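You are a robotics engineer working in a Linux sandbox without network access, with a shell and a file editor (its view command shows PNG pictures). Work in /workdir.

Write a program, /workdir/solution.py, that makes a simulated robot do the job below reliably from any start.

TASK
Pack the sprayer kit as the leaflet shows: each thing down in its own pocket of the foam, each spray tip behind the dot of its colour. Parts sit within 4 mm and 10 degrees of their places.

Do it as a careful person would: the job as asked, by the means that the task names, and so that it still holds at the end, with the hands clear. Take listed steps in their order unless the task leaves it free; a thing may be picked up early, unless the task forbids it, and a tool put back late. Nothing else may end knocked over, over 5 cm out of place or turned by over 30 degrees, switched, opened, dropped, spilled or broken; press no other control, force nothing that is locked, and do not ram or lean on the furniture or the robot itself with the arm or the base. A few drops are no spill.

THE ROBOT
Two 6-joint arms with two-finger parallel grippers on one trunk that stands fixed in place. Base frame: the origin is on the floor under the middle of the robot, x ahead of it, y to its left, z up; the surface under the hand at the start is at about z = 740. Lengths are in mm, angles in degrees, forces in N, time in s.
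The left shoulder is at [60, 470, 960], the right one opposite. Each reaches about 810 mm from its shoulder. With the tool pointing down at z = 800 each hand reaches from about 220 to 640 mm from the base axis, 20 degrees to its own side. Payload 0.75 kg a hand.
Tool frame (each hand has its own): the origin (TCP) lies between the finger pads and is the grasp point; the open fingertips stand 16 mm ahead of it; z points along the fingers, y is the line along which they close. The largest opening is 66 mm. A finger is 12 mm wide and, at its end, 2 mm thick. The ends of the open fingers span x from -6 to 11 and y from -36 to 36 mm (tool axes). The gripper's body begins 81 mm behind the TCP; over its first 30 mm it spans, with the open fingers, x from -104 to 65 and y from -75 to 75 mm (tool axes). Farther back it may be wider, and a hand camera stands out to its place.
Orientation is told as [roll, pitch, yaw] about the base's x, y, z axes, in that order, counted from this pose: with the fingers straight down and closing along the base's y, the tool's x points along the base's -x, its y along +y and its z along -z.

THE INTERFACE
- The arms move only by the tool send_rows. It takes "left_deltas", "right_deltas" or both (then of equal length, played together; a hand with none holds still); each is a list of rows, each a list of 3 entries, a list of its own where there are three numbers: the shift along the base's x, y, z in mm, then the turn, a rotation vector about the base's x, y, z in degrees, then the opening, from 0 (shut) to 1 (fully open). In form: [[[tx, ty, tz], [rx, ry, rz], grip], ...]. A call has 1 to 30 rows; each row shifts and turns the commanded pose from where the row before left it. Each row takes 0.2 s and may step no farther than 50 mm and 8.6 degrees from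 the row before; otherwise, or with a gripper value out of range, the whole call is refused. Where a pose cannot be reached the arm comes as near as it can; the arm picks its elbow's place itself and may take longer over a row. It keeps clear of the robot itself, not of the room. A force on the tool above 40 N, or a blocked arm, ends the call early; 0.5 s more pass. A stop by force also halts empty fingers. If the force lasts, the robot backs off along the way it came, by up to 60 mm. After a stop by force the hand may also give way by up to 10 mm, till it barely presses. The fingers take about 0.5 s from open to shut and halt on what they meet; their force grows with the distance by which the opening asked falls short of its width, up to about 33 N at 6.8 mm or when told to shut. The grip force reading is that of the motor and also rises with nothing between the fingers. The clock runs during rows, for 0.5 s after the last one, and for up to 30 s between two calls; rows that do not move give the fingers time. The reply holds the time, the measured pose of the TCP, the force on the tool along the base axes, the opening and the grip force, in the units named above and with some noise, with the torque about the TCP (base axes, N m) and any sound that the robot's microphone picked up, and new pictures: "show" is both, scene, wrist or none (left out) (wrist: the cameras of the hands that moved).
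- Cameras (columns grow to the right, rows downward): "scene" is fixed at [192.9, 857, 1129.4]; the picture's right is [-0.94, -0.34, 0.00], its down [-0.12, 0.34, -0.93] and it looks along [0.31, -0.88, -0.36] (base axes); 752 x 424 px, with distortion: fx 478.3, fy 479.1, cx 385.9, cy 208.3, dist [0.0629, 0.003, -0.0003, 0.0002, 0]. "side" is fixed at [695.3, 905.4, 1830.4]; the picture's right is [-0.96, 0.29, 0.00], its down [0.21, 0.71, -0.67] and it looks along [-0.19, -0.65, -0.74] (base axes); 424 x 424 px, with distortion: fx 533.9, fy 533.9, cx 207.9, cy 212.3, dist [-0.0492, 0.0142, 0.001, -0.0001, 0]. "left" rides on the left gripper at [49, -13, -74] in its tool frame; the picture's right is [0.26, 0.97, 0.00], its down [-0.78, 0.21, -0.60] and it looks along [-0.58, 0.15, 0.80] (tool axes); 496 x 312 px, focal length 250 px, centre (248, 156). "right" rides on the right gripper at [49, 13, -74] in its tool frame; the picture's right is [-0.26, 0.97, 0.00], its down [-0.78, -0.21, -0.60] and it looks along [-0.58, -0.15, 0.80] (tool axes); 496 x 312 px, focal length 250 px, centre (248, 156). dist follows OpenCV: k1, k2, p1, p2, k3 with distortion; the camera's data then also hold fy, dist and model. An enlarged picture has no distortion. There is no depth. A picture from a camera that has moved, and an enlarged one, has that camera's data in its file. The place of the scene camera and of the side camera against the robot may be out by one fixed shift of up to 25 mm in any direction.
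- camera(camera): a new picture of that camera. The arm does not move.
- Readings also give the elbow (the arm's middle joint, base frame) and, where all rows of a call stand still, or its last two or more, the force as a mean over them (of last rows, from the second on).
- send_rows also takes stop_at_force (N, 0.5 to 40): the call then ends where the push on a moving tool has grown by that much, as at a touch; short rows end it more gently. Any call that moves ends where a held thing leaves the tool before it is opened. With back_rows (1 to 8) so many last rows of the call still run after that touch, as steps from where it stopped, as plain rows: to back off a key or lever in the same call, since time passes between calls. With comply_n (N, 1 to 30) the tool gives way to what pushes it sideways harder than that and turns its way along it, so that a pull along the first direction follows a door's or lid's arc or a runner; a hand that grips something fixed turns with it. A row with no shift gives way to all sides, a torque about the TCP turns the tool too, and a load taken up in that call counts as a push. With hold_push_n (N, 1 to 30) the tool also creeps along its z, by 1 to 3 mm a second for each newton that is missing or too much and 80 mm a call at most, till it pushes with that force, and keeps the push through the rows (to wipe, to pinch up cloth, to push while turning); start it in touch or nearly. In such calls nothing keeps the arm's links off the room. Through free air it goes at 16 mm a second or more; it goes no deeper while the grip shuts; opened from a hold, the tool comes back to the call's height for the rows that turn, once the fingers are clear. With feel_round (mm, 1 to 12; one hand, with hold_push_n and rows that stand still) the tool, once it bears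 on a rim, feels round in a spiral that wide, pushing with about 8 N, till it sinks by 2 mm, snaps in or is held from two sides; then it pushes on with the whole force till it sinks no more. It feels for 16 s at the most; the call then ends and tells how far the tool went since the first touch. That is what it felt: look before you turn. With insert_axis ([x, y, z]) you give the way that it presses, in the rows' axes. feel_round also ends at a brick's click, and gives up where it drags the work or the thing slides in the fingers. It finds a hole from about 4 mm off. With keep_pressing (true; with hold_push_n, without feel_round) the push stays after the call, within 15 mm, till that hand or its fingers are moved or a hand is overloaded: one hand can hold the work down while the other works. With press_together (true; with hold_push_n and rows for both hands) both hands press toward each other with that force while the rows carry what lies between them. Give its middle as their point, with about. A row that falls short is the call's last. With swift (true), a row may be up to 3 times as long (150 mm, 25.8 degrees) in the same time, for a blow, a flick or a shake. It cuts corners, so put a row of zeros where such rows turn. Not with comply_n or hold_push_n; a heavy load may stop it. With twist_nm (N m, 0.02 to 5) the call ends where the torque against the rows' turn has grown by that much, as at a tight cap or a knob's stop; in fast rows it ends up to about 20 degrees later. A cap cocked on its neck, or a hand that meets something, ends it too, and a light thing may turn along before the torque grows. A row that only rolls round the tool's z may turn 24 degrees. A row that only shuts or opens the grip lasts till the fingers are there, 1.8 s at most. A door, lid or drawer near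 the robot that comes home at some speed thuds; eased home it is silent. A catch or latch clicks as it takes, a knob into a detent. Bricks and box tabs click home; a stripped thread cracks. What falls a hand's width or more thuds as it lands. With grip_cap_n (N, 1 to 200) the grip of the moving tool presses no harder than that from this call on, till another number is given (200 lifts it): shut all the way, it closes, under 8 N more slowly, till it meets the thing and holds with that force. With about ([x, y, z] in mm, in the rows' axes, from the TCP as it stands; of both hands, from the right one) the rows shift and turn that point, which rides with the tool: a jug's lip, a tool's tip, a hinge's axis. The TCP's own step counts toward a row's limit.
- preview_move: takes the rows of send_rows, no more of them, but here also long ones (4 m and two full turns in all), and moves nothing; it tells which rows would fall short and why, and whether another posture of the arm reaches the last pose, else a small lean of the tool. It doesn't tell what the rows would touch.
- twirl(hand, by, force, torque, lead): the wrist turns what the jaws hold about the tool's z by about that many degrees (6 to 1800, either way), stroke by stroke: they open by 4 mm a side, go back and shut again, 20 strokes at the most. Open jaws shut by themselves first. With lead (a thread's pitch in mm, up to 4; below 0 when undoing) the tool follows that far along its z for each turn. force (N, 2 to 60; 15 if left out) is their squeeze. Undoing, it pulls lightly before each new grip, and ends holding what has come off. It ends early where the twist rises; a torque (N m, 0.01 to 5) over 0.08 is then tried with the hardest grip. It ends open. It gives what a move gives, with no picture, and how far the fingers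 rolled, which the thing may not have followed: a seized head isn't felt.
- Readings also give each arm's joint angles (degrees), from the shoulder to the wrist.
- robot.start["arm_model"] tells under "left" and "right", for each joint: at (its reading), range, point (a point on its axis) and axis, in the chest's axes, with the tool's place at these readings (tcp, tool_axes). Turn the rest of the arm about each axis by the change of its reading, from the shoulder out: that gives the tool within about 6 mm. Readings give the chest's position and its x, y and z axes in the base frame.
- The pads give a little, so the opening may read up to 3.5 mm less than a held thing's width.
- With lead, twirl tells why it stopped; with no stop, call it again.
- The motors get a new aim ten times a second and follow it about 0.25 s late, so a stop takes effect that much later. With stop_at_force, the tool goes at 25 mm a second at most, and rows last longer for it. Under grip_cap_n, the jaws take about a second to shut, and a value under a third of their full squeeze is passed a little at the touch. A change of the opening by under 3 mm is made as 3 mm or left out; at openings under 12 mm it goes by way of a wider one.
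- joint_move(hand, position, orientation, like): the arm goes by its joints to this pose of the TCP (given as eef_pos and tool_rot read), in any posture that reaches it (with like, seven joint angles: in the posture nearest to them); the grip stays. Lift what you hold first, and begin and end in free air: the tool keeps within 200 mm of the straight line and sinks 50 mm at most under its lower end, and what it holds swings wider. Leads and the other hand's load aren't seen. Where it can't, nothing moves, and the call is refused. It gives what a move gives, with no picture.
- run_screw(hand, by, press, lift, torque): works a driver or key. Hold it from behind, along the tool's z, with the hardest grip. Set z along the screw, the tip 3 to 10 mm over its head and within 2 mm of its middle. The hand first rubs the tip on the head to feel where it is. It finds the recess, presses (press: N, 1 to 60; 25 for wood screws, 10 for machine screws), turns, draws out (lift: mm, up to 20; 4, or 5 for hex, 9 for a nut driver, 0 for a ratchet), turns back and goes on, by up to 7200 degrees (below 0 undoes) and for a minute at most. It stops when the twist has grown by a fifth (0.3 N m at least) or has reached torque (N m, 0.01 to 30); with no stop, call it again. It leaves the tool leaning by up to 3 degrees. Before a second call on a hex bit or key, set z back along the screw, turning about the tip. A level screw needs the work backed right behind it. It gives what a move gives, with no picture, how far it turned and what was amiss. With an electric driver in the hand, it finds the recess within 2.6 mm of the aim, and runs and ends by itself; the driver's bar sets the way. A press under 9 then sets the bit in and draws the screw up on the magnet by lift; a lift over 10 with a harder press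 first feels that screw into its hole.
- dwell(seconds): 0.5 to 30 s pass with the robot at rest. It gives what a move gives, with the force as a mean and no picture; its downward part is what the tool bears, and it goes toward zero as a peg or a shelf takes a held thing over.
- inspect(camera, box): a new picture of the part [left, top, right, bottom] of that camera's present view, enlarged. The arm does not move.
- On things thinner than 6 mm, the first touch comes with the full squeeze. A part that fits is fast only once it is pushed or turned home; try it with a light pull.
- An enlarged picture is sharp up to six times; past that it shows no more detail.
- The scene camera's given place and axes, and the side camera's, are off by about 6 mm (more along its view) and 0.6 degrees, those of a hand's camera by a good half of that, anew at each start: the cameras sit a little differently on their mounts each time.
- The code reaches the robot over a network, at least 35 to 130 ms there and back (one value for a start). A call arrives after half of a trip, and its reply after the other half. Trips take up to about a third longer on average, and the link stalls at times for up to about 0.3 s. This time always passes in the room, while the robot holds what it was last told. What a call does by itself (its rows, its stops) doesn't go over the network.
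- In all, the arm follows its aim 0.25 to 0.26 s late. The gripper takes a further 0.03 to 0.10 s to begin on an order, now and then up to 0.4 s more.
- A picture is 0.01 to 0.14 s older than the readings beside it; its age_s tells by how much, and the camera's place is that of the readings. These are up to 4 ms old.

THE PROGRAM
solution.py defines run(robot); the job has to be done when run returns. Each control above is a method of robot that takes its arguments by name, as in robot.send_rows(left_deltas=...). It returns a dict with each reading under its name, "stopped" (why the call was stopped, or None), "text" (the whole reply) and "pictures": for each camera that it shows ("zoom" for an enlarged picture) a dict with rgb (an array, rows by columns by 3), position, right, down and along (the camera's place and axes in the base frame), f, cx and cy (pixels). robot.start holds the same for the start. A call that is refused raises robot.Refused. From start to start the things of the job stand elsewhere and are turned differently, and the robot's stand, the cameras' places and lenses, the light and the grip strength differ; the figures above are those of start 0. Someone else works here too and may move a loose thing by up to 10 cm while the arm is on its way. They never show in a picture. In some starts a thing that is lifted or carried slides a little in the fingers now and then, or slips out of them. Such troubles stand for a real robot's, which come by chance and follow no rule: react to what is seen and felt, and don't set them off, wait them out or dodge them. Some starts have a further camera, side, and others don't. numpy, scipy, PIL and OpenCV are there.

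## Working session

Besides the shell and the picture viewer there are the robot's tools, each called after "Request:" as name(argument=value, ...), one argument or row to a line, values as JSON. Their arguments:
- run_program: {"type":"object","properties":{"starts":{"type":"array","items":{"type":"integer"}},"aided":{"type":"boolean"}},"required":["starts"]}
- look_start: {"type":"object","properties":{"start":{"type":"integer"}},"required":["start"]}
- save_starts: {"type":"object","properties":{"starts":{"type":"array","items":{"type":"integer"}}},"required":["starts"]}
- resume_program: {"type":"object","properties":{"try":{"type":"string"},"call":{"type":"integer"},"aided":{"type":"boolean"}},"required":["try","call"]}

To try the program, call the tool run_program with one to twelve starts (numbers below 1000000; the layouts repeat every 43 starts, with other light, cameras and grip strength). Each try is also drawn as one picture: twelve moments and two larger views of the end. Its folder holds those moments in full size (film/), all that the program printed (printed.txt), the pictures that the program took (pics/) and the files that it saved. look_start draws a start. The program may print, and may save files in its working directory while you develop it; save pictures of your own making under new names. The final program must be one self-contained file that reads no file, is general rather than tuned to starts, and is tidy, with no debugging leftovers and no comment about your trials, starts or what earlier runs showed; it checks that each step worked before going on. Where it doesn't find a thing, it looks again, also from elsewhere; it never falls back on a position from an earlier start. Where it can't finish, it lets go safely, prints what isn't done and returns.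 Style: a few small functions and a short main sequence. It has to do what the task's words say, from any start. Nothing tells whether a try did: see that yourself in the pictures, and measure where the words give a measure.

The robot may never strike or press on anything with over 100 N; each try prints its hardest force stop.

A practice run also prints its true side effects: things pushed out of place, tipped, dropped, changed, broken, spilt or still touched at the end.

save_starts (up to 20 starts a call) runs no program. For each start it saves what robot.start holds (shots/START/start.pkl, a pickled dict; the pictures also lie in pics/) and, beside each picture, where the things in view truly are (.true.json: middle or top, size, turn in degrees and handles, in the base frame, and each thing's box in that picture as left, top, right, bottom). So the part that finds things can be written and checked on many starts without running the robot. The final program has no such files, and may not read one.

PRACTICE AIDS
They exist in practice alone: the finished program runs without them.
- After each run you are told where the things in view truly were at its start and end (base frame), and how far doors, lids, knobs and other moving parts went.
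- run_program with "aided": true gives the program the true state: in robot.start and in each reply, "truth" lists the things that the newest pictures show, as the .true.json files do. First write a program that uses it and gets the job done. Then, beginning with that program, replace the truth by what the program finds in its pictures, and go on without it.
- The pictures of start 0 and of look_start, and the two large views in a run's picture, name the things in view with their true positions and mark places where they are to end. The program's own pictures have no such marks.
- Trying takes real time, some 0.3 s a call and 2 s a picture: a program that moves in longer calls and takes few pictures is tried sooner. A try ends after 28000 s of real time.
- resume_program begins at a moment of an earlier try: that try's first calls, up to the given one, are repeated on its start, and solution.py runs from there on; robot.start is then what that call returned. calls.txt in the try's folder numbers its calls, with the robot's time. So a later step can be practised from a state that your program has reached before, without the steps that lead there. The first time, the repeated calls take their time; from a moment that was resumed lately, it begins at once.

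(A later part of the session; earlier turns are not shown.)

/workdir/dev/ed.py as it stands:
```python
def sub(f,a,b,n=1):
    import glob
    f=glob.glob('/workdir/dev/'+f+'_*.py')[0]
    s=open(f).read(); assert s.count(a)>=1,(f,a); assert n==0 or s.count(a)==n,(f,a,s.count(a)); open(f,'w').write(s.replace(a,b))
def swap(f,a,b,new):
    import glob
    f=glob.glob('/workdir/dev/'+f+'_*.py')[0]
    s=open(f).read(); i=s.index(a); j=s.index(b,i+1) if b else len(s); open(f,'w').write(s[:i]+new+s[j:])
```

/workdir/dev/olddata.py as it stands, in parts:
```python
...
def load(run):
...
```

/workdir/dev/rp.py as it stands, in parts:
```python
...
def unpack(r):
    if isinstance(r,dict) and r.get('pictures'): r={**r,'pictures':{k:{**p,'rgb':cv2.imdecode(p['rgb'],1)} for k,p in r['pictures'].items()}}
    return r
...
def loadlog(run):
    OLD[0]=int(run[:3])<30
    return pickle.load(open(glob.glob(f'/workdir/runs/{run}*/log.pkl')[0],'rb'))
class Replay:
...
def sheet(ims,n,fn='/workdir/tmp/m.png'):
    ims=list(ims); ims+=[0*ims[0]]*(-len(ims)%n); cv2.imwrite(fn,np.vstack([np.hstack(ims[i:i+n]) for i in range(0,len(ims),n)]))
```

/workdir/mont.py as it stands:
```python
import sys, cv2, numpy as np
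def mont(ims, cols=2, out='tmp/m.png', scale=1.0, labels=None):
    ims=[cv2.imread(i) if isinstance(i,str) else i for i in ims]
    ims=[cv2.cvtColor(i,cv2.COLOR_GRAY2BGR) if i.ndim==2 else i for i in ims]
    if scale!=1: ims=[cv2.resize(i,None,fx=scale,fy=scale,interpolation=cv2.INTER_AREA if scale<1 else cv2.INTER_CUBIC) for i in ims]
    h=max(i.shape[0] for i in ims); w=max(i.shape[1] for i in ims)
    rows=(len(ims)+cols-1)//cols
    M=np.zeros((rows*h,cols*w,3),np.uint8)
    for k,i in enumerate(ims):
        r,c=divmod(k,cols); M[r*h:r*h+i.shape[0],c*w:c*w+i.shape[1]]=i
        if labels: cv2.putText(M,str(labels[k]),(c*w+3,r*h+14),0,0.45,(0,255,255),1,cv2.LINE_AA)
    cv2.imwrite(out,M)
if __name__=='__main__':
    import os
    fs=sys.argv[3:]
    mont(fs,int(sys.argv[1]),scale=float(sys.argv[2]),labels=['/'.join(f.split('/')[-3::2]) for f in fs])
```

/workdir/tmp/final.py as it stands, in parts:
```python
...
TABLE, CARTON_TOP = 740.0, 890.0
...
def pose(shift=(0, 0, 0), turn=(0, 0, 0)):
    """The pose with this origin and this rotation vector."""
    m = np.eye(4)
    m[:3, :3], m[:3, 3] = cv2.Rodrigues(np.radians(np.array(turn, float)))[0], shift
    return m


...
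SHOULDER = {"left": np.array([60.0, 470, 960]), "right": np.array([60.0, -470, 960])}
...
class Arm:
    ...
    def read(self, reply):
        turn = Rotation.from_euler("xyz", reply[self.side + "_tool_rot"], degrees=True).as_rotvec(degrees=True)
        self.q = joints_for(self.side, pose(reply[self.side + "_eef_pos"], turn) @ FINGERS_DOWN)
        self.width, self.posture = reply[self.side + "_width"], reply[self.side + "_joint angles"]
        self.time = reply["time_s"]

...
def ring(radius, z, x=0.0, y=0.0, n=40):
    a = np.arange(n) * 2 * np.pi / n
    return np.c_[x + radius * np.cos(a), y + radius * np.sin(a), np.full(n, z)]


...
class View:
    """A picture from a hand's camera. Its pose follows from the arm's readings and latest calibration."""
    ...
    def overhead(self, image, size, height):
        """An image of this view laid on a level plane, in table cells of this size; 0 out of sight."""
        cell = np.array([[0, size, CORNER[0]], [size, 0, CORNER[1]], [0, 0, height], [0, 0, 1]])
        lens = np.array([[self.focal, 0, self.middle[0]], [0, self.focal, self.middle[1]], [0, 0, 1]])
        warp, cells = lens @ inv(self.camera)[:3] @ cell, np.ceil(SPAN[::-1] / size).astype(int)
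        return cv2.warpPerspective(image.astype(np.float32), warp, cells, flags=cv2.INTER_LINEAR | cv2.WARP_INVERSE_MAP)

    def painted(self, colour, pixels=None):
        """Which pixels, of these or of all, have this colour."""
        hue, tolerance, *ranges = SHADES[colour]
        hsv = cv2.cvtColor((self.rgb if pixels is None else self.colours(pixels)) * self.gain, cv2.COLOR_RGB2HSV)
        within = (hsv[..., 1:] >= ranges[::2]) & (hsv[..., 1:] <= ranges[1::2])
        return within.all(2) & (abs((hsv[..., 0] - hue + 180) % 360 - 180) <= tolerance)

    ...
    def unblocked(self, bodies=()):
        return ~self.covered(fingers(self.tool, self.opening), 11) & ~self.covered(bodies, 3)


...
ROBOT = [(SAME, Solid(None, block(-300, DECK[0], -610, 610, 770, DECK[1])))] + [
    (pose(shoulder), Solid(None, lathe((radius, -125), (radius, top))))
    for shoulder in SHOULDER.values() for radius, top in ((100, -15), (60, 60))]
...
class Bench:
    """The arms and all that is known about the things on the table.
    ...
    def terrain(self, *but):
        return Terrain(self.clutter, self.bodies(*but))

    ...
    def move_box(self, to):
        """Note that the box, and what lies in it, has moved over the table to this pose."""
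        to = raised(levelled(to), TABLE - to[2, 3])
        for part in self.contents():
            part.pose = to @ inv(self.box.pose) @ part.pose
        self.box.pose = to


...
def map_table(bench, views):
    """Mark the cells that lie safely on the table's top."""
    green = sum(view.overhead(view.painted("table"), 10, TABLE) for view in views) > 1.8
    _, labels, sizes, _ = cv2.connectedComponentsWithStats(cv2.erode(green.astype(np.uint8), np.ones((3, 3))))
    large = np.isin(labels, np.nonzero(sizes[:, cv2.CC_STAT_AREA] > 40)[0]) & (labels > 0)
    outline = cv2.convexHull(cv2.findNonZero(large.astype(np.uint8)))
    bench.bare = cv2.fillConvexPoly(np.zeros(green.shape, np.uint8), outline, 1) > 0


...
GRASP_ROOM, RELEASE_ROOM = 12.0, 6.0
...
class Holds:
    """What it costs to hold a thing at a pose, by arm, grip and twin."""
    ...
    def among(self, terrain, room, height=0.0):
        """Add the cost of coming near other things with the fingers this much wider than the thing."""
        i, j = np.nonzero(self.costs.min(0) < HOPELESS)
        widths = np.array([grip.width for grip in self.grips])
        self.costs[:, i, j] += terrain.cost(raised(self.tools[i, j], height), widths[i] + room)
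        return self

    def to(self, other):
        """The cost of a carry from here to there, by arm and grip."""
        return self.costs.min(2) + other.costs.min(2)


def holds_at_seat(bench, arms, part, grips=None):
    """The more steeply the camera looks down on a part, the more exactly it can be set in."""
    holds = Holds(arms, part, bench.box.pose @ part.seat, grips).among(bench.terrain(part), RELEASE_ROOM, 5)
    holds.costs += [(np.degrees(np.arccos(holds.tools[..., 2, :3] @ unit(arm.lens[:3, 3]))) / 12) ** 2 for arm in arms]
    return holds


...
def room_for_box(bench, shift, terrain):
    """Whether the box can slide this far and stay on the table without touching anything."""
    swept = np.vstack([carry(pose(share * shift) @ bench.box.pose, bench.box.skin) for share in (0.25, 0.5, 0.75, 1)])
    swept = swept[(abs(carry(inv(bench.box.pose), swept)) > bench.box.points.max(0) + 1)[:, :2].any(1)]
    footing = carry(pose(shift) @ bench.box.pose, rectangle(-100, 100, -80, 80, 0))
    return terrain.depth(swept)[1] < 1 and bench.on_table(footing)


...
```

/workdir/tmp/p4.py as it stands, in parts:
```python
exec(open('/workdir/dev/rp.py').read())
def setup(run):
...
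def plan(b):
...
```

View /workdir/tmp/m.png

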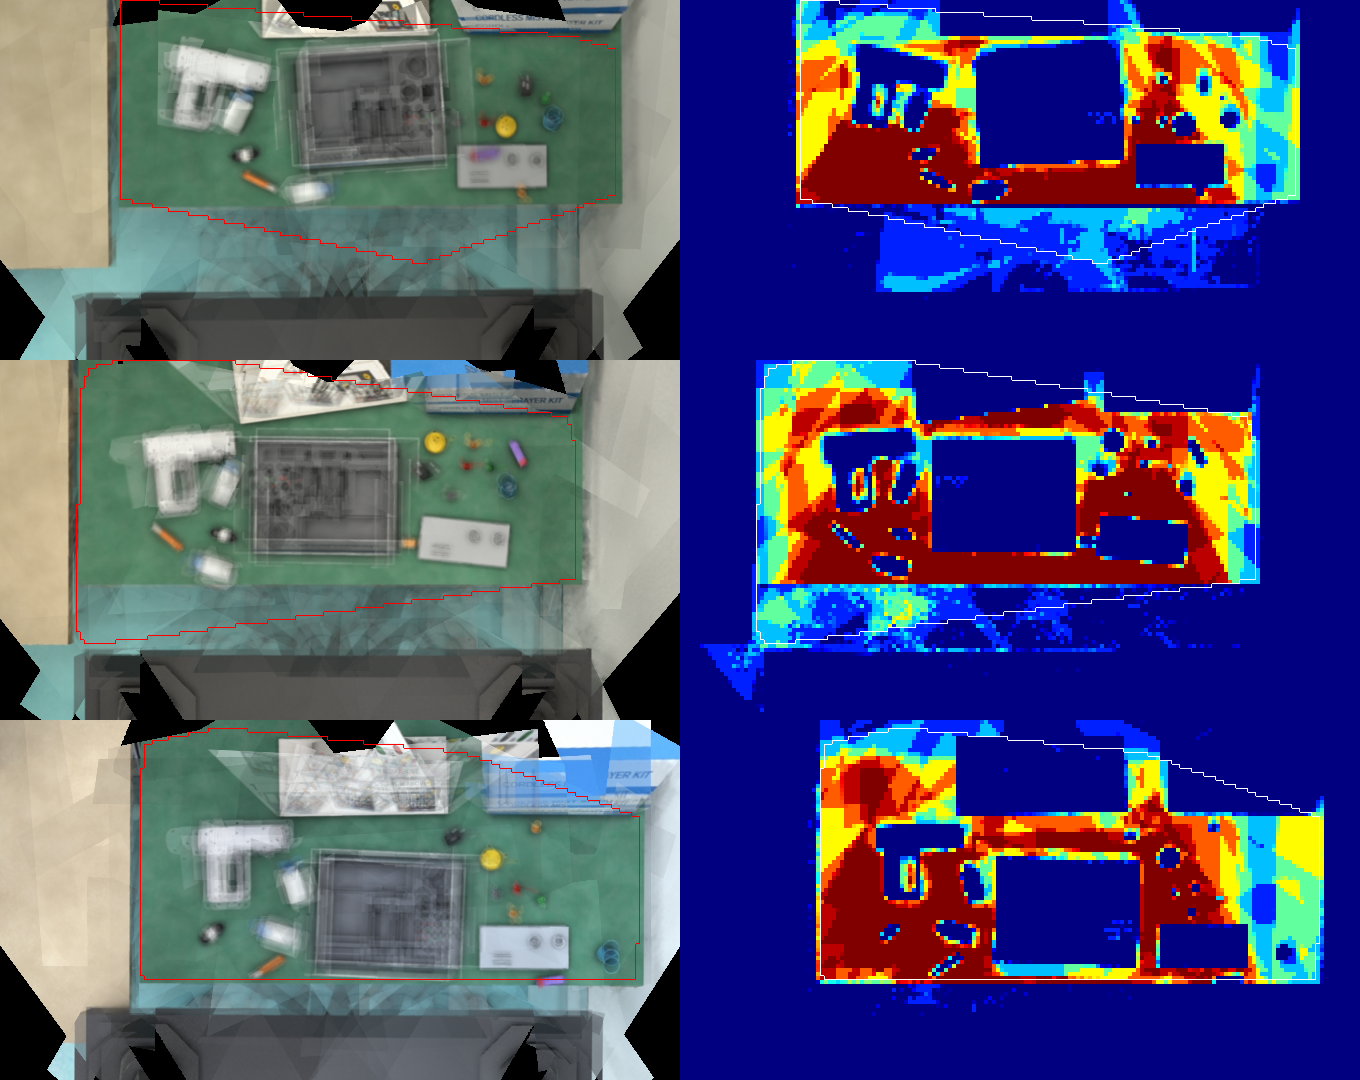

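```bash
cd /workdir && cat dev/m4_vision.py
```

```text
# ---------------------------------------------------------------- fitting shapes to pictures

class View:
    """A picture from a hand's camera. Its pose follows from the arm's readings and latest calibration."""

    def __init__(self, arm, picture):
        self.arm, self.q, self.opening, self.offset = arm, arm.q, arm.width, SAME
        self.rgb = cv2.GaussianBlur(picture["rgb"].astype(np.float32), (0, 0), 0.7)
        self.size = np.array(self.rgb.shape[1::-1])
        self.focal, self.middle = picture["f"], np.array([picture["cx"], picture["cy"]]) - 0.5
        hue, saturation, value = cv2.split(cv2.cvtColor(self.rgb, cv2.COLOR_RGB2HSV))
        table = (abs(hue - 141) < 33) & (saturation > 0.2) & (saturation < 0.55) & (value > 40)
        if table.mean() > 0.03:
            arm.table_colour = np.median(self.rgb[table], 0)
        self.gain = TABLE_GREEN / arm.table_colour

    @property
    def tool(self):
        return self.offset @ self.arm.tool_at(self.q)

    @property
    def camera(self):
        return self.tool @ self.arm.lens

    def project(self, seen):
        """Pixels of points given in the camera's frame."""
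        return seen[..., :2] / np.maximum(seen[..., 2:], 1) * self.focal + self.middle

    def colours(self, pixels):
        pixels = pixels.astype(np.float32)
        return cv2.remap(self.rgb, pixels[..., 0], pixels[..., 1], cv2.INTER_LINEAR, borderMode=cv2.BORDER_REPLICATE)

    def overhead(self, image, size, height):
        """An image of this view laid on a level plane, in table cells of this size; 0 out of sight."""
        cell = np.array([[0, size, CORNER[0]], [size, 0, CORNER[1]], [0, 0, height], [0, 0, 1]])
        lens = np.array([[self.focal, 0, self.middle[0]], [0, self.focal, self.middle[1]], [0, 0, 1]])
        warp, cells = lens @ inv(self.camera)[:3] @ cell, np.ceil(SPAN[::-1] / size).astype(int)
        return cv2.warpPerspective(image.astype(np.float32), warp, cells, flags=cv2.INTER_LINEAR | cv2.WARP_INVERSE_MAP)

    def painted(self, colour, pixels=None):
        """Which pixels, of these or of all, have this colour."""
        hue, tolerance, *ranges = SHADES[colour]
        hsv = cv2.cvtColor((self.rgb if pixels is None else self.colours(pixels)) * self.gain, cv2.COLOR_RGB2HSV)
        within = (hsv[..., 1:] >= ranges[::2]) & (hsv[..., 1:] <= ranges[1::2])
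        return within.all(2) & (abs((hsv[..., 0] - hue + 180) % 360 - 180) <= tolerance)

    def covered(self, bodies, grow=5):
        """Which pixels these (pose, solid) pairs take up."""
        mask, to_camera = np.zeros(self.rgb.shape[:2], np.uint8), inv(self.camera)
        for place, solid in bodies:
            seen = carry(to_camera @ place, solid.cloud)
            if (seen[:, 2] > 4).any():
                outline = cv2.convexHull(self.project(seen[seen[:, 2] > 4]).clip(-3e4, 3e4).astype(np.int32))
                cv2.fillConvexPoly(mask, outline, 1)
        return cv2.dilate(mask, np.ones((grow, grow))) > 0

    def unblocked(self, bodies=()):
        return ~self.covered(fingers(self.tool, self.opening), 11) & ~self.covered(bodies, 3)


def shown_outline(model, shape, eye, pixels):
    """Points on a mark or on a solid's silhouette, with their directions, but for those hidden or seen end on."""
    if isinstance(shape, Mark):
        points, ways = sample(shape.points, model.spacing)
        keep = unit(eye - points)[:, 2] > 0.2
        if shape.sunk:
            mouth = points + (eye - points) * shape.sunk / (eye - points)[:, 2:]
            keep &= norm(mouth[:, :2], axis=1) < norm(points[:, :2], axis=1) - 1.5
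        else:
            keep &= np.all([solid.entry(eye, points, -0.5) > 1 for solid in model.solids], 0)
    else:
        corners = cv2.convexHull(pixels.astype(np.float32), clockwise=True, returnPoints=False)[:, 0]
        points, ways = sample(shape.points[corners], model.spacing)
        keep = abs((ways * unit(eye - points)).sum(1)) < 0.96
        for solid in set(model.solids) - {shape}:
            keep &= solid.entry(eye, points, 0.15) > (1e9 if solid.colour == shape.colour else 1)
    return np.c_[points, ways, np.tile(CONTRAST[shape.colour], (len(points), 1))][keep]


def visible_edges(model, at, view, others):
    """Points on the model's silhouette and marks that the view can show: (points, directions, contrasts)."""
    to_camera = inv(view.camera) @ at
    eye = inv(to_camera)[:3, 3]
    found = np.vstack([shown_outline(model, shape, eye, view.project(carry(to_camera, shape.points)))
                       for shape in model.solids + model.marks if shape.colour in CONTRAST])
    seen = carry(to_camera, found[:, :3])
    pixels = view.project(seen)
    found = found[(seen[:, 2] > 20) & (pixels > 3).all(1) & (pixels < view.size - 4).all(1)]
    for (place, solid), depth in [(f, 1e9) for f in fingers(view.tool, view.opening)] + [(o, 1) for o in others]:
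        to_solid = inv(place) @ at
        found = found[solid.entry(carry(to_solid, [eye])[0], carry(to_solid, found[:, :3]), 0.8) > depth]
    return found[:, :3], found[:, 3:6], found[:, 6:]


def match_edges(model, at, view, others, reach):
    """Look across each visible edge, as far as reach, for its step in colour.

    Gives the edge points and, for each, the plane through the camera in which the step lies.
    Before the foam, the edges of black things are too vague for a close match."""
    points, ways, contrasts = visible_edges(model, at, view, others)
    if not len(points):
        return points, np.zeros((0, 4)), np.zeros(0)
    camera = view.camera
    seen = carry(inv(camera) @ at, points)
    pixels = view.project(seen)
    along = unit(view.project(carry(inv(camera) @ at, points + 0.1 * ways)) - pixels)
    out = along[:, ::-1] * [-1, 1]
    pixel = seen[:, 2] / view.focal
    span = np.maximum(reach / pixel, 2)[:, None]
    steps = np.arange(-int(span.max()) - 3, int(span.max()) + 4)
    line = pixels[:, None] + steps[:, None] * out[:, None]
    profile = sum(view.colours(line + side * along[:, None]) for side in (-1.5, 0, 1.5)) / 3
    level = (profile * contrasts[:, None]).sum(2)
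    drop = (level[:, :-4] + level[:, 1:-3] - level[:, 3:-1] - level[:, 4:]) / 2
    slope = norm(profile[:, 1:-3] - profile[:, 3:-1], axis=2)
    strength = np.sqrt(np.maximum(drop, -0.3 * drop) * slope)
    steps, rows = steps[2:-2], np.arange(len(points))
    appeal = np.minimum(strength, 40 + strength / 4) * (1.5 - 0.5 * (steps / span) ** 2) * (abs(steps) <= span)
    if reach > 2:
        tint = (np.log(profile + 20) * contrasts[:, None]).sum(2)
        appeal *= np.clip(abs(tint[:, :-4] - tint[:, 4:]), 0.1, 1)
    best = np.clip(appeal.argmax(1), 1, len(steps) - 2)
    a, b, c = (strength[rows, best + k] for k in (-1, 0, 1))
    hit = pixels + out * (steps[best] + np.clip(0.5 * (a - c) / np.minimum(a - 2 * b + c, -1e-6), -1, 1))[:, None]
    ray = np.c_[(hit - view.middle) / view.focal, np.ones(len(hit))]
    normal = unit(np.cross(ray, np.c_[along, np.zeros(len(hit))])) @ camera[:3, :3].T
    planes = np.c_[normal, -normal @ camera[:3, 3]]
    black = (contrasts == CONTRAST["black"]).all(1)
    planes[(b < 4) | black & (drop[rows, best] < 0)] = np.nan
    telling = ~black | (reach > 4) | view.painted("table", line).any(1)
    return points[telling], planes[telling], pixel[telling]


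class Fit:
    """The pose at which a model's edges agree best with some views.

    slack tells how far the guess may be out: three shifts and three turns, in a frame at the model's middle unless
    another is given. A seventh unknown is the glare that makes things look wider or thinner than they are.
    seen counts the edge points in sight, count those that lie on an edge in the pictures; quality is their share."""

    def __init__(self, model, guess, views, slack, reaches, others=(), frame=None, start=(0,) * 6):
        frame = pose(carry(guess, [model.middle])[0]) if frame is None else frame
        change, prior = np.append(start, 0.0), np.diag(1 / np.square([*slack, 0.5]))

        def changed():
            return frame @ pose(change[:3], change[3:6]) @ inv(frame) @ guess

        for reach in reaches:
            points, planes, pixel = map(np.concatenate, zip(*(
                match_edges(model, changed(), view, others, reach) for view in views)))
            self.seen, ok = len(points), np.isfinite(planes[:, 0])
            points, planes, pixel, blur = points[ok], planes[ok], pixel[ok], np.hypot(0.12, 0.4 * pixel[ok])
            for tolerance in reach / np.array([2, 3, 4, 5]):
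                placed, normal = carry(changed(), points), planes[:, :3] @ frame[:3, :3]
                miss = (placed * planes[:, :3]).sum(1) + planes[:, 3] + change[6] * pixel
                slopes = np.c_[normal, np.radians(np.cross(carry(inv(frame), placed) - change[:3], normal)), pixel]
                weight = 1 / (1 + (miss / np.maximum(tolerance, 2 * blur)) ** 2) ** 2 / blur ** 2
                weighted = slopes.T * weight * min(1, 40 / max(len(miss), 1))
                self.doubt = inv(weighted @ slopes + prior)
                change -= self.doubt @ (weighted @ miss + prior @ change)
        self.pose, self.count = changed(), int((abs(miss) < 3 * blur).sum())
        self.quality, self.change = self.count / max(self.seen, 20), change


def best_fit(model, guess, views, slack, others=(), frame=None):
    """A fit from the guess or, if that is poor, from one of some starts scattered around it."""
    best = Fit(model, guess, views, slack, (4, 2, 1, 1), others, frame)
    reaches = [reach for reach in (20, 13, 8, 5, 3, 2, 1) if reach <= max(8, 1.3 * slack[0])]
    for start in np.random.default_rng(0).normal(0, slack, (16, 6)) * np.linspace(0, 1.5, 16)[:, None]:
        if best.quality < 0.87:
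            fit = Fit(model, guess, views, slack, reaches, others, frame, start)
            best = fit if fit.quality > best.quality + 0.05 else best
    return best
```

```bash
cd /workdir && grep -n -A22 "^TABLE_GREEN\|^SHADES" dev/m2_shapes.py dev/m3_kit.py | head -40; ls runs/*/log.pkl | wc -l; ls runs/*/log.pkl | cut -c6-8 | sort | uniq -c | tr '\n' ' '; df -h /workdir | tail -1
```

```text
dev/m2_shapes.py:10:TABLE_GREEN = np.array([72, 108, 86], np.float32) / 255
dev/m2_shapes.py:11:SHADES = {"table": (143, 22, 0.18, 0.55, 0.1, 0.8), "red": (-3, 17, 0.4, 1, 0.15, 9),
dev/m2_shapes.py-12-          "orange": (28, 13, 0.42, 1, 0.3, 9), "yellow": (54, 12, 0.5, 1, 0.25, 9),
dev/m2_shapes.py-13-          "green": (117, 18, 0.44, 1, 0.15, 9), "blue": (207, 25, 0.3, 1, 0.12, 9),
dev/m2_shapes.py-14-          "purple": (270, 32, 0.18, 1, 0.2, 9), "white": (0, 180, 0, 0.18, 0.5, 9),
dev/m2_shapes.py-15-          "grey": (0, 180, 0, 0.17, 0.24, 0.8), "black": (0, 180, 0, 0.22, 0, 0.36), "jet": (0, 180, 0, 0.22, 0, 0.24),
dev/m2_shapes.py-16-          "pale": (0, 180, 0, 0.17, 0.43, 0.9), "foam": (0, 180, 0, 0.2, 0.08, 0.55),
dev/m2_shapes.py-17-          "light": (0, 180, 0, 0.4, 0.25, 9)}
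dev/m2_shapes.py-18-
dev/m2_shapes.py-19-
dev/m2_shapes.py-20-class Solid:
dev/m2_shapes.py-21-    """A convex body of one colour."""
dev/m2_shapes.py-22-
dev/m2_shapes.py-23-    def __init__(self, colour, points):
dev/m2_shapes.py-24-        hull = ConvexHull(points)
dev/m2_shapes.py-25-        self.colour, self.points = colour, hull.points[hull.vertices]
dev/m2_shapes.py-26-        self.planes, self.facets = np.unique(hull.equations.round(4), axis=0), hull.points[hull.simplices]
dev/m2_shapes.py-27-        self.cloud = np.vstack([self.points, self.skin(np.ptp(self.points, axis=0).max() / 12)])
dev/m2_shapes.py-28-
dev/m2_shapes.py-29-    def entry(self, eye, points, margin=0.0):
dev/m2_shapes.py-30-        """Where the rays from the eye (0) through the points (1) enter the body; infinite if they miss it."""
dev/m2_shapes.py-31-        rate = (points - eye) @ self.planes[:, :3].T
dev/m2_shapes.py-32-        with np.errstate(divide="ignore", invalid="ignore"):
dev/m2_shapes.py-33-            t = (margin - self.planes[:, 3] - self.planes[:, :3] @ eye) / rate
86
      1 004       3 005       1 006       1 013       5 019       6 020       1 021       6 022       2 023       3 024       4 026       4 027       3 028       4 030       6 031       4 034       4 035       6 036      10 037      12 038 /dev/vda        252G   13G   69G  16% /
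```

```bash
cd /workdir && cat > tmp/b2.py <<'E'
exec(open('/workdir/tmp/p4.py').read().split("if __name__")[0])
import pickle
def first24(L):
    b=Bench(Replay(L)); arms={a.side:a for a in b.arms}; V=[]
    for l in L:
        if l[0]=='note' and l[1]=='cal':
            for a,o in zip(b.arms,l[2][0]): a.offsets,a.lens,a.foot=o
            b.box.pose=l[2][1]; break
    for i,(n,k,r) in enumerate(L[1:],1):
        if n=='note': continue
        if n=='camera':
            p=unpack(r)['pictures']; V.append(View(arms[k['camera']],p[k['camera']]))
            if len(V)==24: break
        elif 'left_width' in r or 'right_width' in r:
            for a in b.arms:
                if a.side+'_width' in r: a.read(r)
    return b,V
if __name__=='__main__':
  out={}
  for f in sorted(glob.glob('runs/03[0-9]*/log.pkl')):
    r=f.split('/')[1]; L=loadlog(r)
    try: b,V=first24(L)
    except Exception as e: print(r,e); continue
    if b.box.pose is None: continue
    g=sum(v.overhead(v.painted("table")&v.unblocked(),10,TABLE) for v in V)
    s=sum(v.overhead(v.unblocked(),10,TABLE) for v in V)
    hs=[]
    for v in V:
        hsv=cv2.cvtColor(v.rgb*v.gain,cv2.COLOR_RGB2HSV); m=v.painted("table")&v.unblocked()
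        hs.append(v.overhead(np.dstack([hsv*m[...,None],m]),10,TABLE))
    out[r]=(g,s,sum(hs))
  pickle.dump(out,open('tmp/green.pkl','wb')); print(len(out))
E
time python3 tmp/b2.py; cat > tmp/b3.py <<'E'
exec(open('/workdir/dev/rp.py').read())
D=pickle.load(open('tmp/green.pkl','rb')); ims=[]
for r,(g,s,h) in D.items():
    green=(g>1.8)&(g>0.8*s)
    _, labels, sizes, _ = cv2.connectedComponentsWithStats(cv2.erode(green.astype(np.uint8), np.ones((3, 3))))
    large = np.isin(labels, np.nonzero(sizes[:, cv2.CC_STAT_AREA] > 40)[0]) & (labels > 0)
    outline = cv2.convexHull(cv2.findNonZero(large.astype(np.uint8)))
    im=cv2.applyColorMap((g/(s+0.3)*255).clip(0,255).astype(np.uint8),cv2.COLORMAP_JET); cv2.polylines(im,[outline],True,(255,255,255),1)
    im=np.ascontiguousarray(im[::-1,::-1]); im=cv2.resize(im,None,fx=1.3,fy=1.3); cv2.putText(im,r[:3]+r[9:],(0,112),0,0.4,(0,255,0)); ims.append(im)
sheet(ims,6)
E
python3 tmp/b3.py
```

```text
46
real	0m45.150s
user	0m39.635s
sys	0m3.595s
```

View /workdir/tmp/m.png

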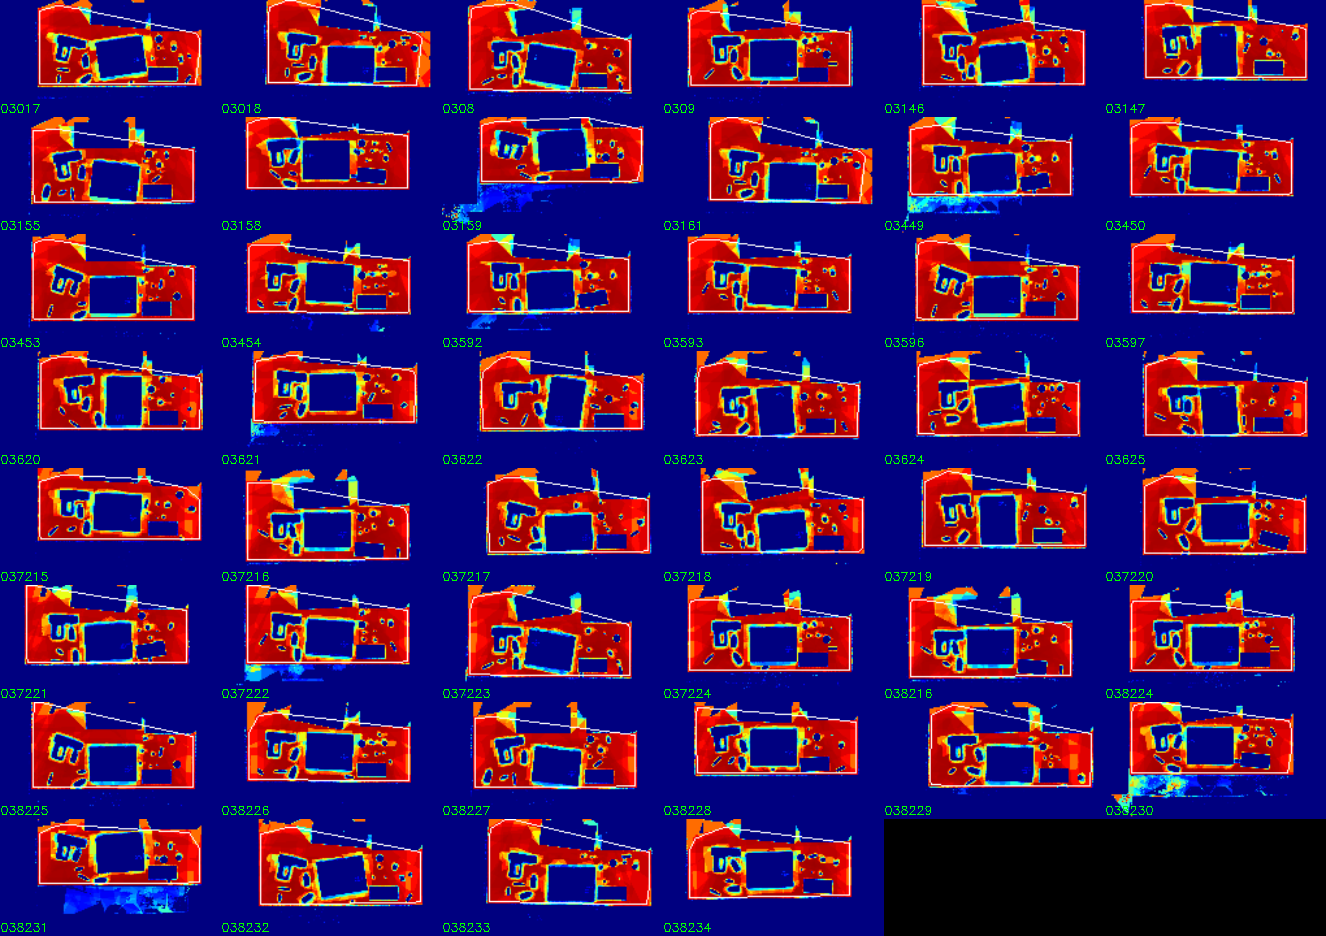

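```bash
cd /workdir && cat > tmp/b4.py <<'E'
exec(open('/workdir/tmp/b2.py').read().split("if __name__=='__main__':\n  out")[0])
D=pickle.load(open('tmp/green.pkl','rb'))
rows=[]
for r,(g,s,h) in D.items():
    b,V=first24(loadlog(r)); good=(g>1.8)&(g>0.85*s); good=cv2.erode(good.astype(np.uint8),np.ones((5,5)))>0
    edge=np.nonzero(good.any(1))[0].min(); fl=np.zeros_like(good); fl[20:max(edge-5,20),30:130]=1
    for side in SHOULDER:
        T=[];F=[]
        for v in V:
            if v.arm.side!=side: continue
            o=v.overhead(np.dstack([v.rgb,v.unblocked(ROBOT)]),10,TABLE)
            for m,out in((good,T),(fl,F)):
                mm=m&(o[...,3]>0.99)
                if mm.sum()>30: out.append(cv2.cvtColor(np.median(o[mm][:,:3],0)[None,None].astype(np.float32),cv2.COLOR_RGB2HSV)[0,0])
        T=np.array(T);F=np.array(F) if F else np.full((1,3),np.nan)
        rows.append((r,side,*T.min(0),*T.max(0),*F.min(0),*F.max(0)))
A=np.array([x[2:] for x in rows]); pickle.dump(rows,open('tmp/hue.pkl','wb'))
print('table min',np.percentile(A[:,:3],[0,5,50],axis=0)); print('table max',np.percentile(A[:,3:6],[50,95,100],axis=0))
print('floor min',np.nanpercentile(A[:,6:9],[0,5,50],axis=0)); print('floor max',np.nanpercentile(A[:,9:],[50,95,100],axis=0))
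for x in sorted(rows,key=lambda x:np.nan_to_num(x[8],nan=999))[:10]: print(x[0],x[1],np.round(x[2:],2))
for x in sorted(rows,key=lambda x:-x[5])[:5]: print(x[0],x[1],np.round(x[2:],2))
E
python3 tmp/b4.py
```

```text
table min [[117.85   0.25  76.45]
 [132.62   0.31  85.56]
 [143.84   0.34 101.13]]
table max [[145.71   0.36 134.45]
 [159.67   0.4  162.16]
 [161.23   0.42 171.63]]
floor min [[ 20.98   0.01  49.12]
 [ 34.34   0.02  61.56]
 [175.87   0.17  95.1 ]]
floor max [[184.     0.34 181.86]
 [217.6    0.43 212.53]
 [351.29   0.43 252.82]]
030_start17 left [129.45   0.29 109.61 131.89   0.31 129.56  20.98   0.13  89.66 176.69   0.3  170.14]
038_start228 left [143.82   0.32 110.61 145.69   0.34 148.13  32.15   0.02  85.36 183.18   0.32 212.02]
037_start222 left [145.24   0.32 112.73 147.15   0.35 152.31  32.89   0.03  62.45 183.51   0.3  137.99]
031_start58 left [140.72   0.33 104.55 142.71   0.35 122.67  34.6    0.02  84.28 180.89   0.31 185.23]
031_start59 left [135.76   0.31 109.89 136.64   0.33 130.42  35.02   0.07  90.48 176.48   0.3  183.74]
031_start58 right [141.04   0.33  97.97 143.25   0.36 133.46  42.02   0.03  85.22 180.93   0.32 185.14]
038_start230 left [137.9    0.33 116.52 139.98   0.36 137.03  59.15   0.05  78.42 174.58   0.31 205.2 ]
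037_start219 left [142.91   0.35 108.2  144.23   0.37 148.46  97.49   0.04  54.2  175.76   0.34 173.12]
034_start49 left [137.37   0.33 104.55 139.24   0.35 124.45 120.2    0.06  68.18 174.08   0.33 162.98]
038_start231 left [142.33   0.35 107.69 143.07   0.37 136.72 147.57   0.08  94.57 178.5    0.35 180.63]
038_start225 left [160.27   0.38 100.85 161.23   0.4  129.24    nan    nan    nan    nan    nan    nan]
038_start229 right [158.17   0.37 118.15 161.07   0.39 171.05 187.44   0.3  148.64 192.72   0.38 205.43]
034_start54 right [156.92   0.38 121.22 160.92   0.4  171.63 187.65   0.12 117.48 213.39   0.4  252.82]
036_start25 right [159.22   0.36  90.95 160.34   0.37 124.71 191.88   0.29 114.21 195.52   0.41 156.09]
037_start223 right [158.36   0.39  76.45 159.8    0.41  97.72    nan    nan    nan    nan    nan    nan]
```

```bash
cd /workdir && python3 - <<'E'
exec(open('dev/ed.py').read())
sub('m4','''            arm.table_colour = np.median(self.rgb[table], 0)''','''            arm.table_colour = np.median(self.rgb[table & (hue < np.percentile(hue[table], 15) + 18)], 0)''')
sub('m6','''    green = sum(view.overhead(view.painted("table"), 10, TABLE) for view in views) > 1.8
''','''    votes = sum(view.overhead(np.dstack([view.painted("table"), view.unblocked()]), 10, TABLE) for view in views)
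    green = votes[..., 0] > np.maximum(1.8, 0.8 * votes[..., 1])
''')
E
python3 tmp/b2.py; python3 tmp/b3.py
cat > tmp/b5.py <<'E'
exec(open('/workdir/tmp/b2.py').read().split("if __name__=='__main__':\n  out")[0])
r=sys.argv[1]
b=setup(r); b2,V=first24(loadlog(r)); map_table(b,V)
p=b.parts[0]; terrain=b.terrain(p)
here=Holds(b.arms,p,p.pose); print('here raw',here.costs.min((1,2))); here.among(terrain,GRASP_ROOM); print('here',here.costs.min((1,2)))
seat=holds_at_seat(b,b.arms,p); print('seat',seat.costs.min((1,2)), here.to(seat).min(1), (b.box.pose@p.seat)[:3,3])
home=b.box.pose; terrain=b.terrain(b.box)
for shift in np.vstack([ring(length, 0, n=12) for length in (40, 80, 120, 160)]):
    ok=room_for_box(b,shift,terrain); b.move_box(pose(shift)@home); seat=holds_at_seat(b,b.arms,p); 
    if seat.costs.min()<300: print(shift[:2],ok,seat.costs.min((1,2)),here.to(seat).min(1))
    b.move_box(home)
print(plan(b))
E
python3 tmp/b5.py 038_start231
```

```text
46
here raw [   1.16 9284.62]
here [   1.16 9284.62]
seat [9286.12 3038.44] [ 9300.27 12328.96] [641.25 -26.3  750.  ]
[-40.   0.] False [9286.12   12.5 ] [9300.27 9302.44]
[-34.64 -20.  ] False [9286.12    8.16] [9300.27 9298.11]
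[-20.   -34.64] False [9286.12    8.05] [9300.27 9297.99]
[ -0. -40.] False [9286.12   11.77] [9300.27 9301.71]
[ 0. 80.] False [  18.28 9286.2 ] [ 2562.73 18571.9 ]
[-40.    69.28] False [   8.42 9286.2 ] [   50.48 18571.9 ]
[-69.28  40.  ] False [   9.57 1021.18] [   51.81 10311.7 ]
[-80.   0.] False [2531.23    6.31] [5075.68 9293.55]
[-69.28 -40.  ] False [9286.12    2.67] [9300.27 9289.1 ]
[-40.   -69.28] False [9286.12    2.68] [9300.27 9289.11]
[ -0. -80.] False [9286.12    6.2 ] [9300.27 9294.4 ]
[ 40.   -69.28] False [9286.12   16.95] [9300.27 9307.46]
[  0. 120.] False [   6.98 9286.2 ] [   45.28 18571.9 ]
[-60.   103.92] False [   2.6 9286.2] [   29.97 18571.9 ]
[-103.92   60.  ] False [   2.63 1019.35] [   30.07 10309.87]
[-120.    0.] False [11.29  2.64] [  53.61 9288.76]
[-103.92  -60.  ] False [9286.12    2.33] [9300.27 9288.03]
[ -60.   -103.92] False [9286.12    2.33] [9300.27 9288.03]
[  -0. -120.] False [9286.12    2.67] [9300.27 9289.1 ]
[  60.   -103.92] False [9286.12   14.48] [9300.27 9305.  ]
[  0. 160.] False [   3.02 9286.2 ] [   35.4 18571.9]
[-80.   138.56] False [   2.26 9286.2 ] [   19.01 18571.9 ]
[-138.56   80.  ] False [   2.26 1019.69] [   17.78 10310.21]
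[-160.    0.] False [5.11 2.33] [  37.68 9288.04]
[-138.56  -80.  ] False [9286.12    2.33] [9300.27 9288.03]
[ -80.   -138.56] False [9286.12    2.33] [9300.27 9288.03]
[  -0. -160.] False [9286.12    2.33] [9300.27 9288.31]
[  80.   -138.56] False [9286.12   13.59] [9300.27 9304.02]
spray:DRAG[-104.   60.] l30/28  bottl:DRAG[40. 69.] FAIL hank:FAIL brush:FAIL adapt:r32/25  funne:r173/45  filte:FAIL cpu 68
```

View /workdir/tmp/m.png

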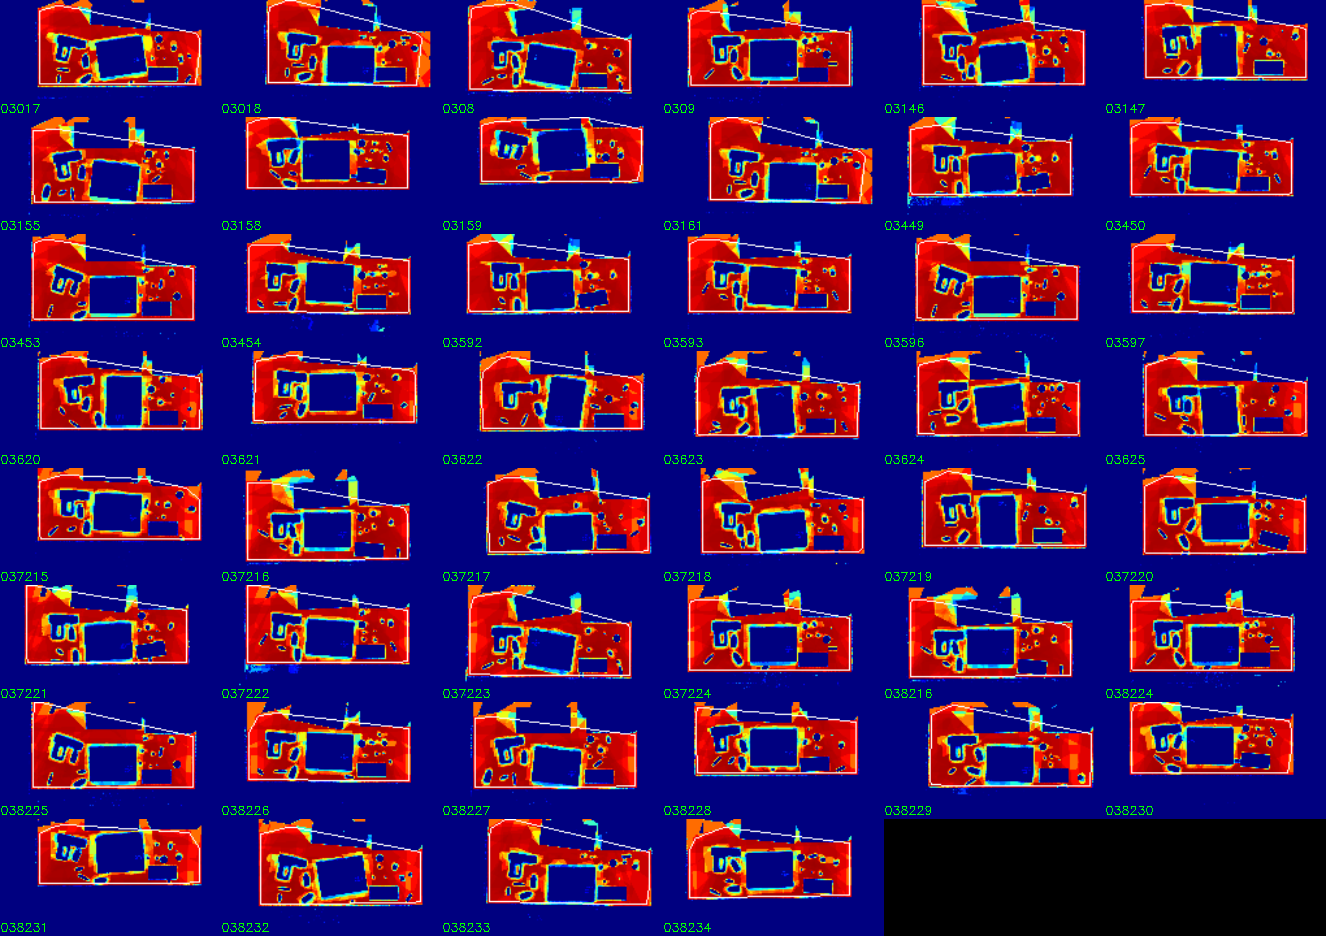

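```bash
cd /workdir && grep -v "^  close\|^  held\|^     (\|^  box \|^  grip\|^  tries" runs/038_start230/say.txt | cut -c1-170 | sed -n 1,75p; cat tmp/n4.py; python3 tmp/n4.py 038_start230 038_start231; grep -v "^ " runs/031_start59/say.txt | head -8 | cut -c1-150
```

```text
23 rms 0.72 box [550.8  35.6] 89.39589031777592
  find board 0.91 (array([ 444.2, -312.2,  744. ]), 0) [0.91, 0.91, 0.18, 0.18, 0.11, 0.11]
  find sprayer 0.66 (array([613.8, 365.5, 764.2]), 3) [0.66, 0.02, 0.01, 0.01, 0.01, 0.0]
  find bottle 0.85 (array([584.3, 282.5, 762.2]), 0) [0.85, 0.81, 0.24, 0.2, 0.13, 0.13]
  find bottle 0.81 (array([382.7, 318.1, 762.2]), 0) [0.81, 0.2, 0.09, 0.09, 0.06, 0.05]
  find brush 0.55 (array([455.9, 429.9, 748.1]), 0) [0.55, 0.52, 0.22, 0.19, 0.14, 0.06]
  find cable hank 0.58 (array([460.6, 290.2, 749.1]), 0) [0.58, 0.58, 0.27, 0.27, 0.18, 0.17]
  find battery 0.69 (array([ 660.8, -447.4,  749. ]), 0) [0.69, 0.48, 0.02, 0.01, 0.0, 0.0]
  find funnel 0.75 (array([ 690.3, -238.6,  762. ]), 0) [0.75, 0.75, 0.41, 0.38, 0.21, 0.15]
  find adaptor 0.75 (array([ 617.3, -204.1,  761. ]), 0) [0.75, 0.75, 0.16, 0.14, 0.12, 0.11]
  find cup 0.55 (array([ 576.1, -422.2,  761. ]), 0) [0.55, 0.54, 0.11, 0.11, 0.08, 0.08]
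  find filter 0.40 (array([ 441.2, -175.3,  749. ]), 90) [0.4, 0.4, 0.4, 0.4, 0.38, 0.37]
  find filter 0.38 (array([ 684.3, -333.9,  756. ]), 0) [0.38, 0.38, 0.37, 0.37, 0.07, 0.07]
  find grey tip 0.53 (array([ 558.4, -278.4,  755.4]), 0) [0.53, 0.53, 0.12, 0.11, 0.09, 0.09]
  find green tip 0.42 (array([ 628.1, -377.8,  755.4]), 0) [0.42, 0.41, 0.31, 0.31, 0.31, 0.31]
  find red tip 0.53 (array([ 631.7, -318.1,  755.4]), 0) [0.53, 0.53, 0.51, 0.5, 0.5, 0.5]
sprayer left cost 2 total 342 lean 3 ('stop', array([531.4, 513.3, 737.2]), 3) None
drag [-34.6  20.    0. ] left cost 2 [ 61.6 132.5  65.3]
sprayer left cost 2 total 86 lean 3 ('stop', array([449.1, 475.1, 737.2]), 3) None
  check sprayer q 0.91 n 925 [ 0.7 -0.3  1.2 -0.2 -0.4  0.6  0.3]
sprayer left cost 44 total 44 lean 37  None
  check sprayer q 0.91 n 591 [-0.2  0.1  0.8  0.3  0.2 -0.6  0.1]
bottle left cost 0 total 44 lean 0 ('stop', array([590. , 513.9, 740. ]), 0) None
  check bottle q 0.99 n 409 [ 0.8  1.2  0.1 -0.1 -0.   0.2 -0.2]
bottle left cost 4 total 4 lean 35  None
  check bottle q 1.00 n 281 [ 0.   1.   0.2 -0.4 -1.1 -0.2 -0.1]
bottle left cost 3 total 3 lean 25  None
  check bottle q 0.99 n 299 [ 0.3 -0.9 -0.1 -0.4 -0.1 -0.2  0.1]
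cable hank left cost 1023 total inf lean 45  None
TROUBLE the cable hank offers no hold where it was seen 
  find cable hank 0.39 (array([ 427.4, -323.8,  762.7]), 40) [0.39, 0.38, 0.38, 0.31, 0.19, 0.16]
  check cable hank q 0.33 n 34 [-19.9   4.5  -8.1  46.  -61.7  19.    0.1]
  check cable hank q 0.19 n 79 [-1.  -2.8 -0.8 33.5 -5.8  7.9  1.1]
TROUBLE the cable hank does not lie as expected 
  find cable hank 0.09 (array([468.5, -98.4, 817.4]), 19) [0.09, 0.09, 0.08, 0.07, 0.07, 0.06]
  find cable hank 0.41 (array([460.2, 290.1, 749.1]), 0) [0.41, 0.41, 0.21, 0.21, 0.16, 0.15]
  check cable hank q 0.90 n 490 [ 0.4 -0.5 -0.3 -0.6 -0.5  0.1  0. ]
cable hank left cost 1027 total inf lean 45  None
TROUBLE the cable hank offers no hold where it was seen 
  find cable hank 0.37 (array([ 424.4, -337.5,  760. ]), 90) [0.37, 0.26, 0.26, 0.25, 0.25, 0.2]
  check cable hank q 0.26 n 53 [ -2.5   0.3  -1.6  -8.9 -17.2   6.5   0.2]
  check cable hank q 0.26 n 88 [ 1.1  4.7 -1.4 -6.4  3.9  6.1  1.7]
TROUBLE the cable hank does not lie as expected 
  find cable hank 0.14 (array([520.5,  14.2, 818.6]), 7) [0.14, 0.13, 0.12, 0.09, 0.09, 0.08]
  find cable hank 0.24 (array([460.3, 290. , 749.1]), 0) [0.24, 0.24, 0.12, 0.12, 0.11, 0.1]
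  check cable hank q 0.92 n 501 [ 0.5 -0.1 -0.3 -0.6  0.1  0.2  0. ]
cable hank left cost 1027 total inf lean 46  None
TROUBLE the cable hank offers no hold where it was seen 
  find cable hank 0.37 (array([ 426.7, -332. ,  760. ]), 90) [0.37, 0.27, 0.27, 0.19, 0.15, 0.15]
  check cable hank q 0.34 n 40 [-13.3  -2.    0.   -0.6 -48.1  -6.7   0.1]
  check cable hank q 0.23 n 57 [  1.7  -1.1  -7.1 -12.3   4.2   0.9  -0. ]
TROUBLE the cable hank does not lie as expected 
  find cable hank 0.20 (array([ 528.8, -115.5,  819.5]), 35) [0.2, 0.14, 0.14, 0.14, 0.13, 0.1]
  find cable hank 0.19 (array([494.7, 200.4, 770.6]), 13) [0.19, 0.18, 0.15, 0.15, 0.07, 0.07]
TROUBLE the cable hank is not to be seen 
  find cable hank 0.14 (array([526. , -14.8, 825.7]), 75) [0.14, 0.1, 0.08, 0.07, 0.07, 0.07]
  find cable hank 0.67 (array([460.3, 290. , 749.1]), 0) [0.67, 0.67, 0.29, 0.26, 0.22, 0.18]
  check cable hank q 0.91 n 509 [ 0.5 -0.2 -0.2 -0.7 -0.5  0.7  0. ]
cable hank left cost 1027 total inf lean 46  None
TROUBLE the cable hank offers no hold where it was seen 
battery right cost 8 total 283 lean 45 ('stop', array([544. ,  40. , 800.1]), 0) None
drag [  0. 120.   0.] left cost 2 [177.5  13.4  65.3]
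battery right cost 5 total 122 lean 10 ('stop', array([444., -74., 740.]), 0) None
  rivals [306. 211.]
  check battery q 0.93 n 328 [ -0.6  -1.    0.4   0.2 -11.3   0.4   0.1]
battery left cost 78 total 78 lean 23  None
  rivals [12. 28.]
  check battery q 1.00 n 282 [-0.1  0.1 -0.6  0.2 -1.2  0.1  0.2]
  rivals [30. 30.]
  check battery q 0.99 n 300 [-0.4 -0.8 -0.4  0.4 -1.1  0.4  0.3]
brush left cost 4806 total inf lean 90  None
drag [-34.6  20.    0. ] left cost 2 [ 61.6 132.5  65.3]
brush left cost 10 total 10 lean 35  None
  rivals [28. 20.]
  check brush q 0.96 n 291 [ 0.2  0.7  0.2  0.1  0.5 -0.1 -0. ]
exec(open('/workdir/dev/rp.py').read())
for run in sys.argv[1:]:
    L=loadlog(run); k=0
    for i,(n,a,r) in enumerate(L):
        if n=='send_rows' and (r['stopped'] or 'out of reach' in r['text']):
            s='left' if 'left_deltas' in a else 'right'; k+=1
            if k>3: break
            prev=[l[2] for l in L[:i] if l[0] in('send_rows','joint_move') and s+'_eef_pos' in l[2]][-1]
            print(run,i,s,len(a[s+'_deltas']),'from',prev[s+'_eef_pos'],np.round(prev[s+'_joint angles']),'to',r[s+'_eef_pos'],np.round(r[s+'_joint angles']),'sum',np.sum([x[0] for x in a[s+'_deltas']],0).round(),'\n   ',r['text'][:330].replace('\n',' '))
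038_start230 620 right 30 from [342.9, -463.4, 934.4] [  -4.  -20.    0.  138.   11.   43. -118.] to [246.5, -487.6, 1026.2] [  33.  -50.    0.  143.  -37.   77. -137.] sum [-47. 204.  -5.] 
    time_s: 1349.5 left_eef_pos: [269.6, 414.7, 1098.8] left_tool_rot: [-4.1, 1.2, -0.1] left_ft_force: [1.4, -0.8, 1.6] left_torque: [0.01, 0.22, -0.06] left_width: 65.7 left_grasp_force: 0.0 left_joint angles: [10.8, -26.2, 0.0, 108.1, 4.3, 98.6, 11.3] left_elbow: [-17.9, 485.0, 1255.0] right_eef_pos: [246.5, -487.6, 1026.2] right
038_start230 680 right 30 from [340.6, -462.0, 933.8] [  -3.  -21.    0.  139.   10.   43. -116.] to [252.4, -489.2, 1025.1] [  33.  -50.    0.  144.  -38.   74. -140.] sum [-44. 196.  -7.] 
    time_s: 1526.4 left_eef_pos: [266.4, 416.4, 1096.4] left_tool_rot: [-3.3, 1.0, 0.4] left_ft_force: [1.8, -0.7, 1.3] left_torque: [0.01, 0.09, 0.01] left_width: 65.7 left_grasp_force: 0.0 left_joint angles: [11.4, -27.0, 0.0, 109.1, 3.5, 98.3, 12.2] left_elbow: [-21.1, 485.9, 1253.8] right_eef_pos: [252.4, -489.2, 1025.1] right_t
24 rms 2.48 box [620.8 -77.1] -86.03726514767293
sprayer left cost 2 total 343 lean 18 ('stop', array([561.8, 417.6, 737.2]), 3) None
sprayer left cost 2 total 342 lean 2 ('stop', array([605.5, 406.4, 737.2]), 3) None
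drag [ 0. 80.  0.] right cost 2 [177.5 -18.5  65.6]
sprayer left cost 2 total 67 lean 2 ('stop', array([570.9, 397.3, 737.2]), 3) None
sprayer left cost 32 total 32 lean 43  None
bottle left cost 3097 total inf lean 50  None
drag [ -0. -40.   0.] right cost 2 [177.5 -18.5  65.6]
```

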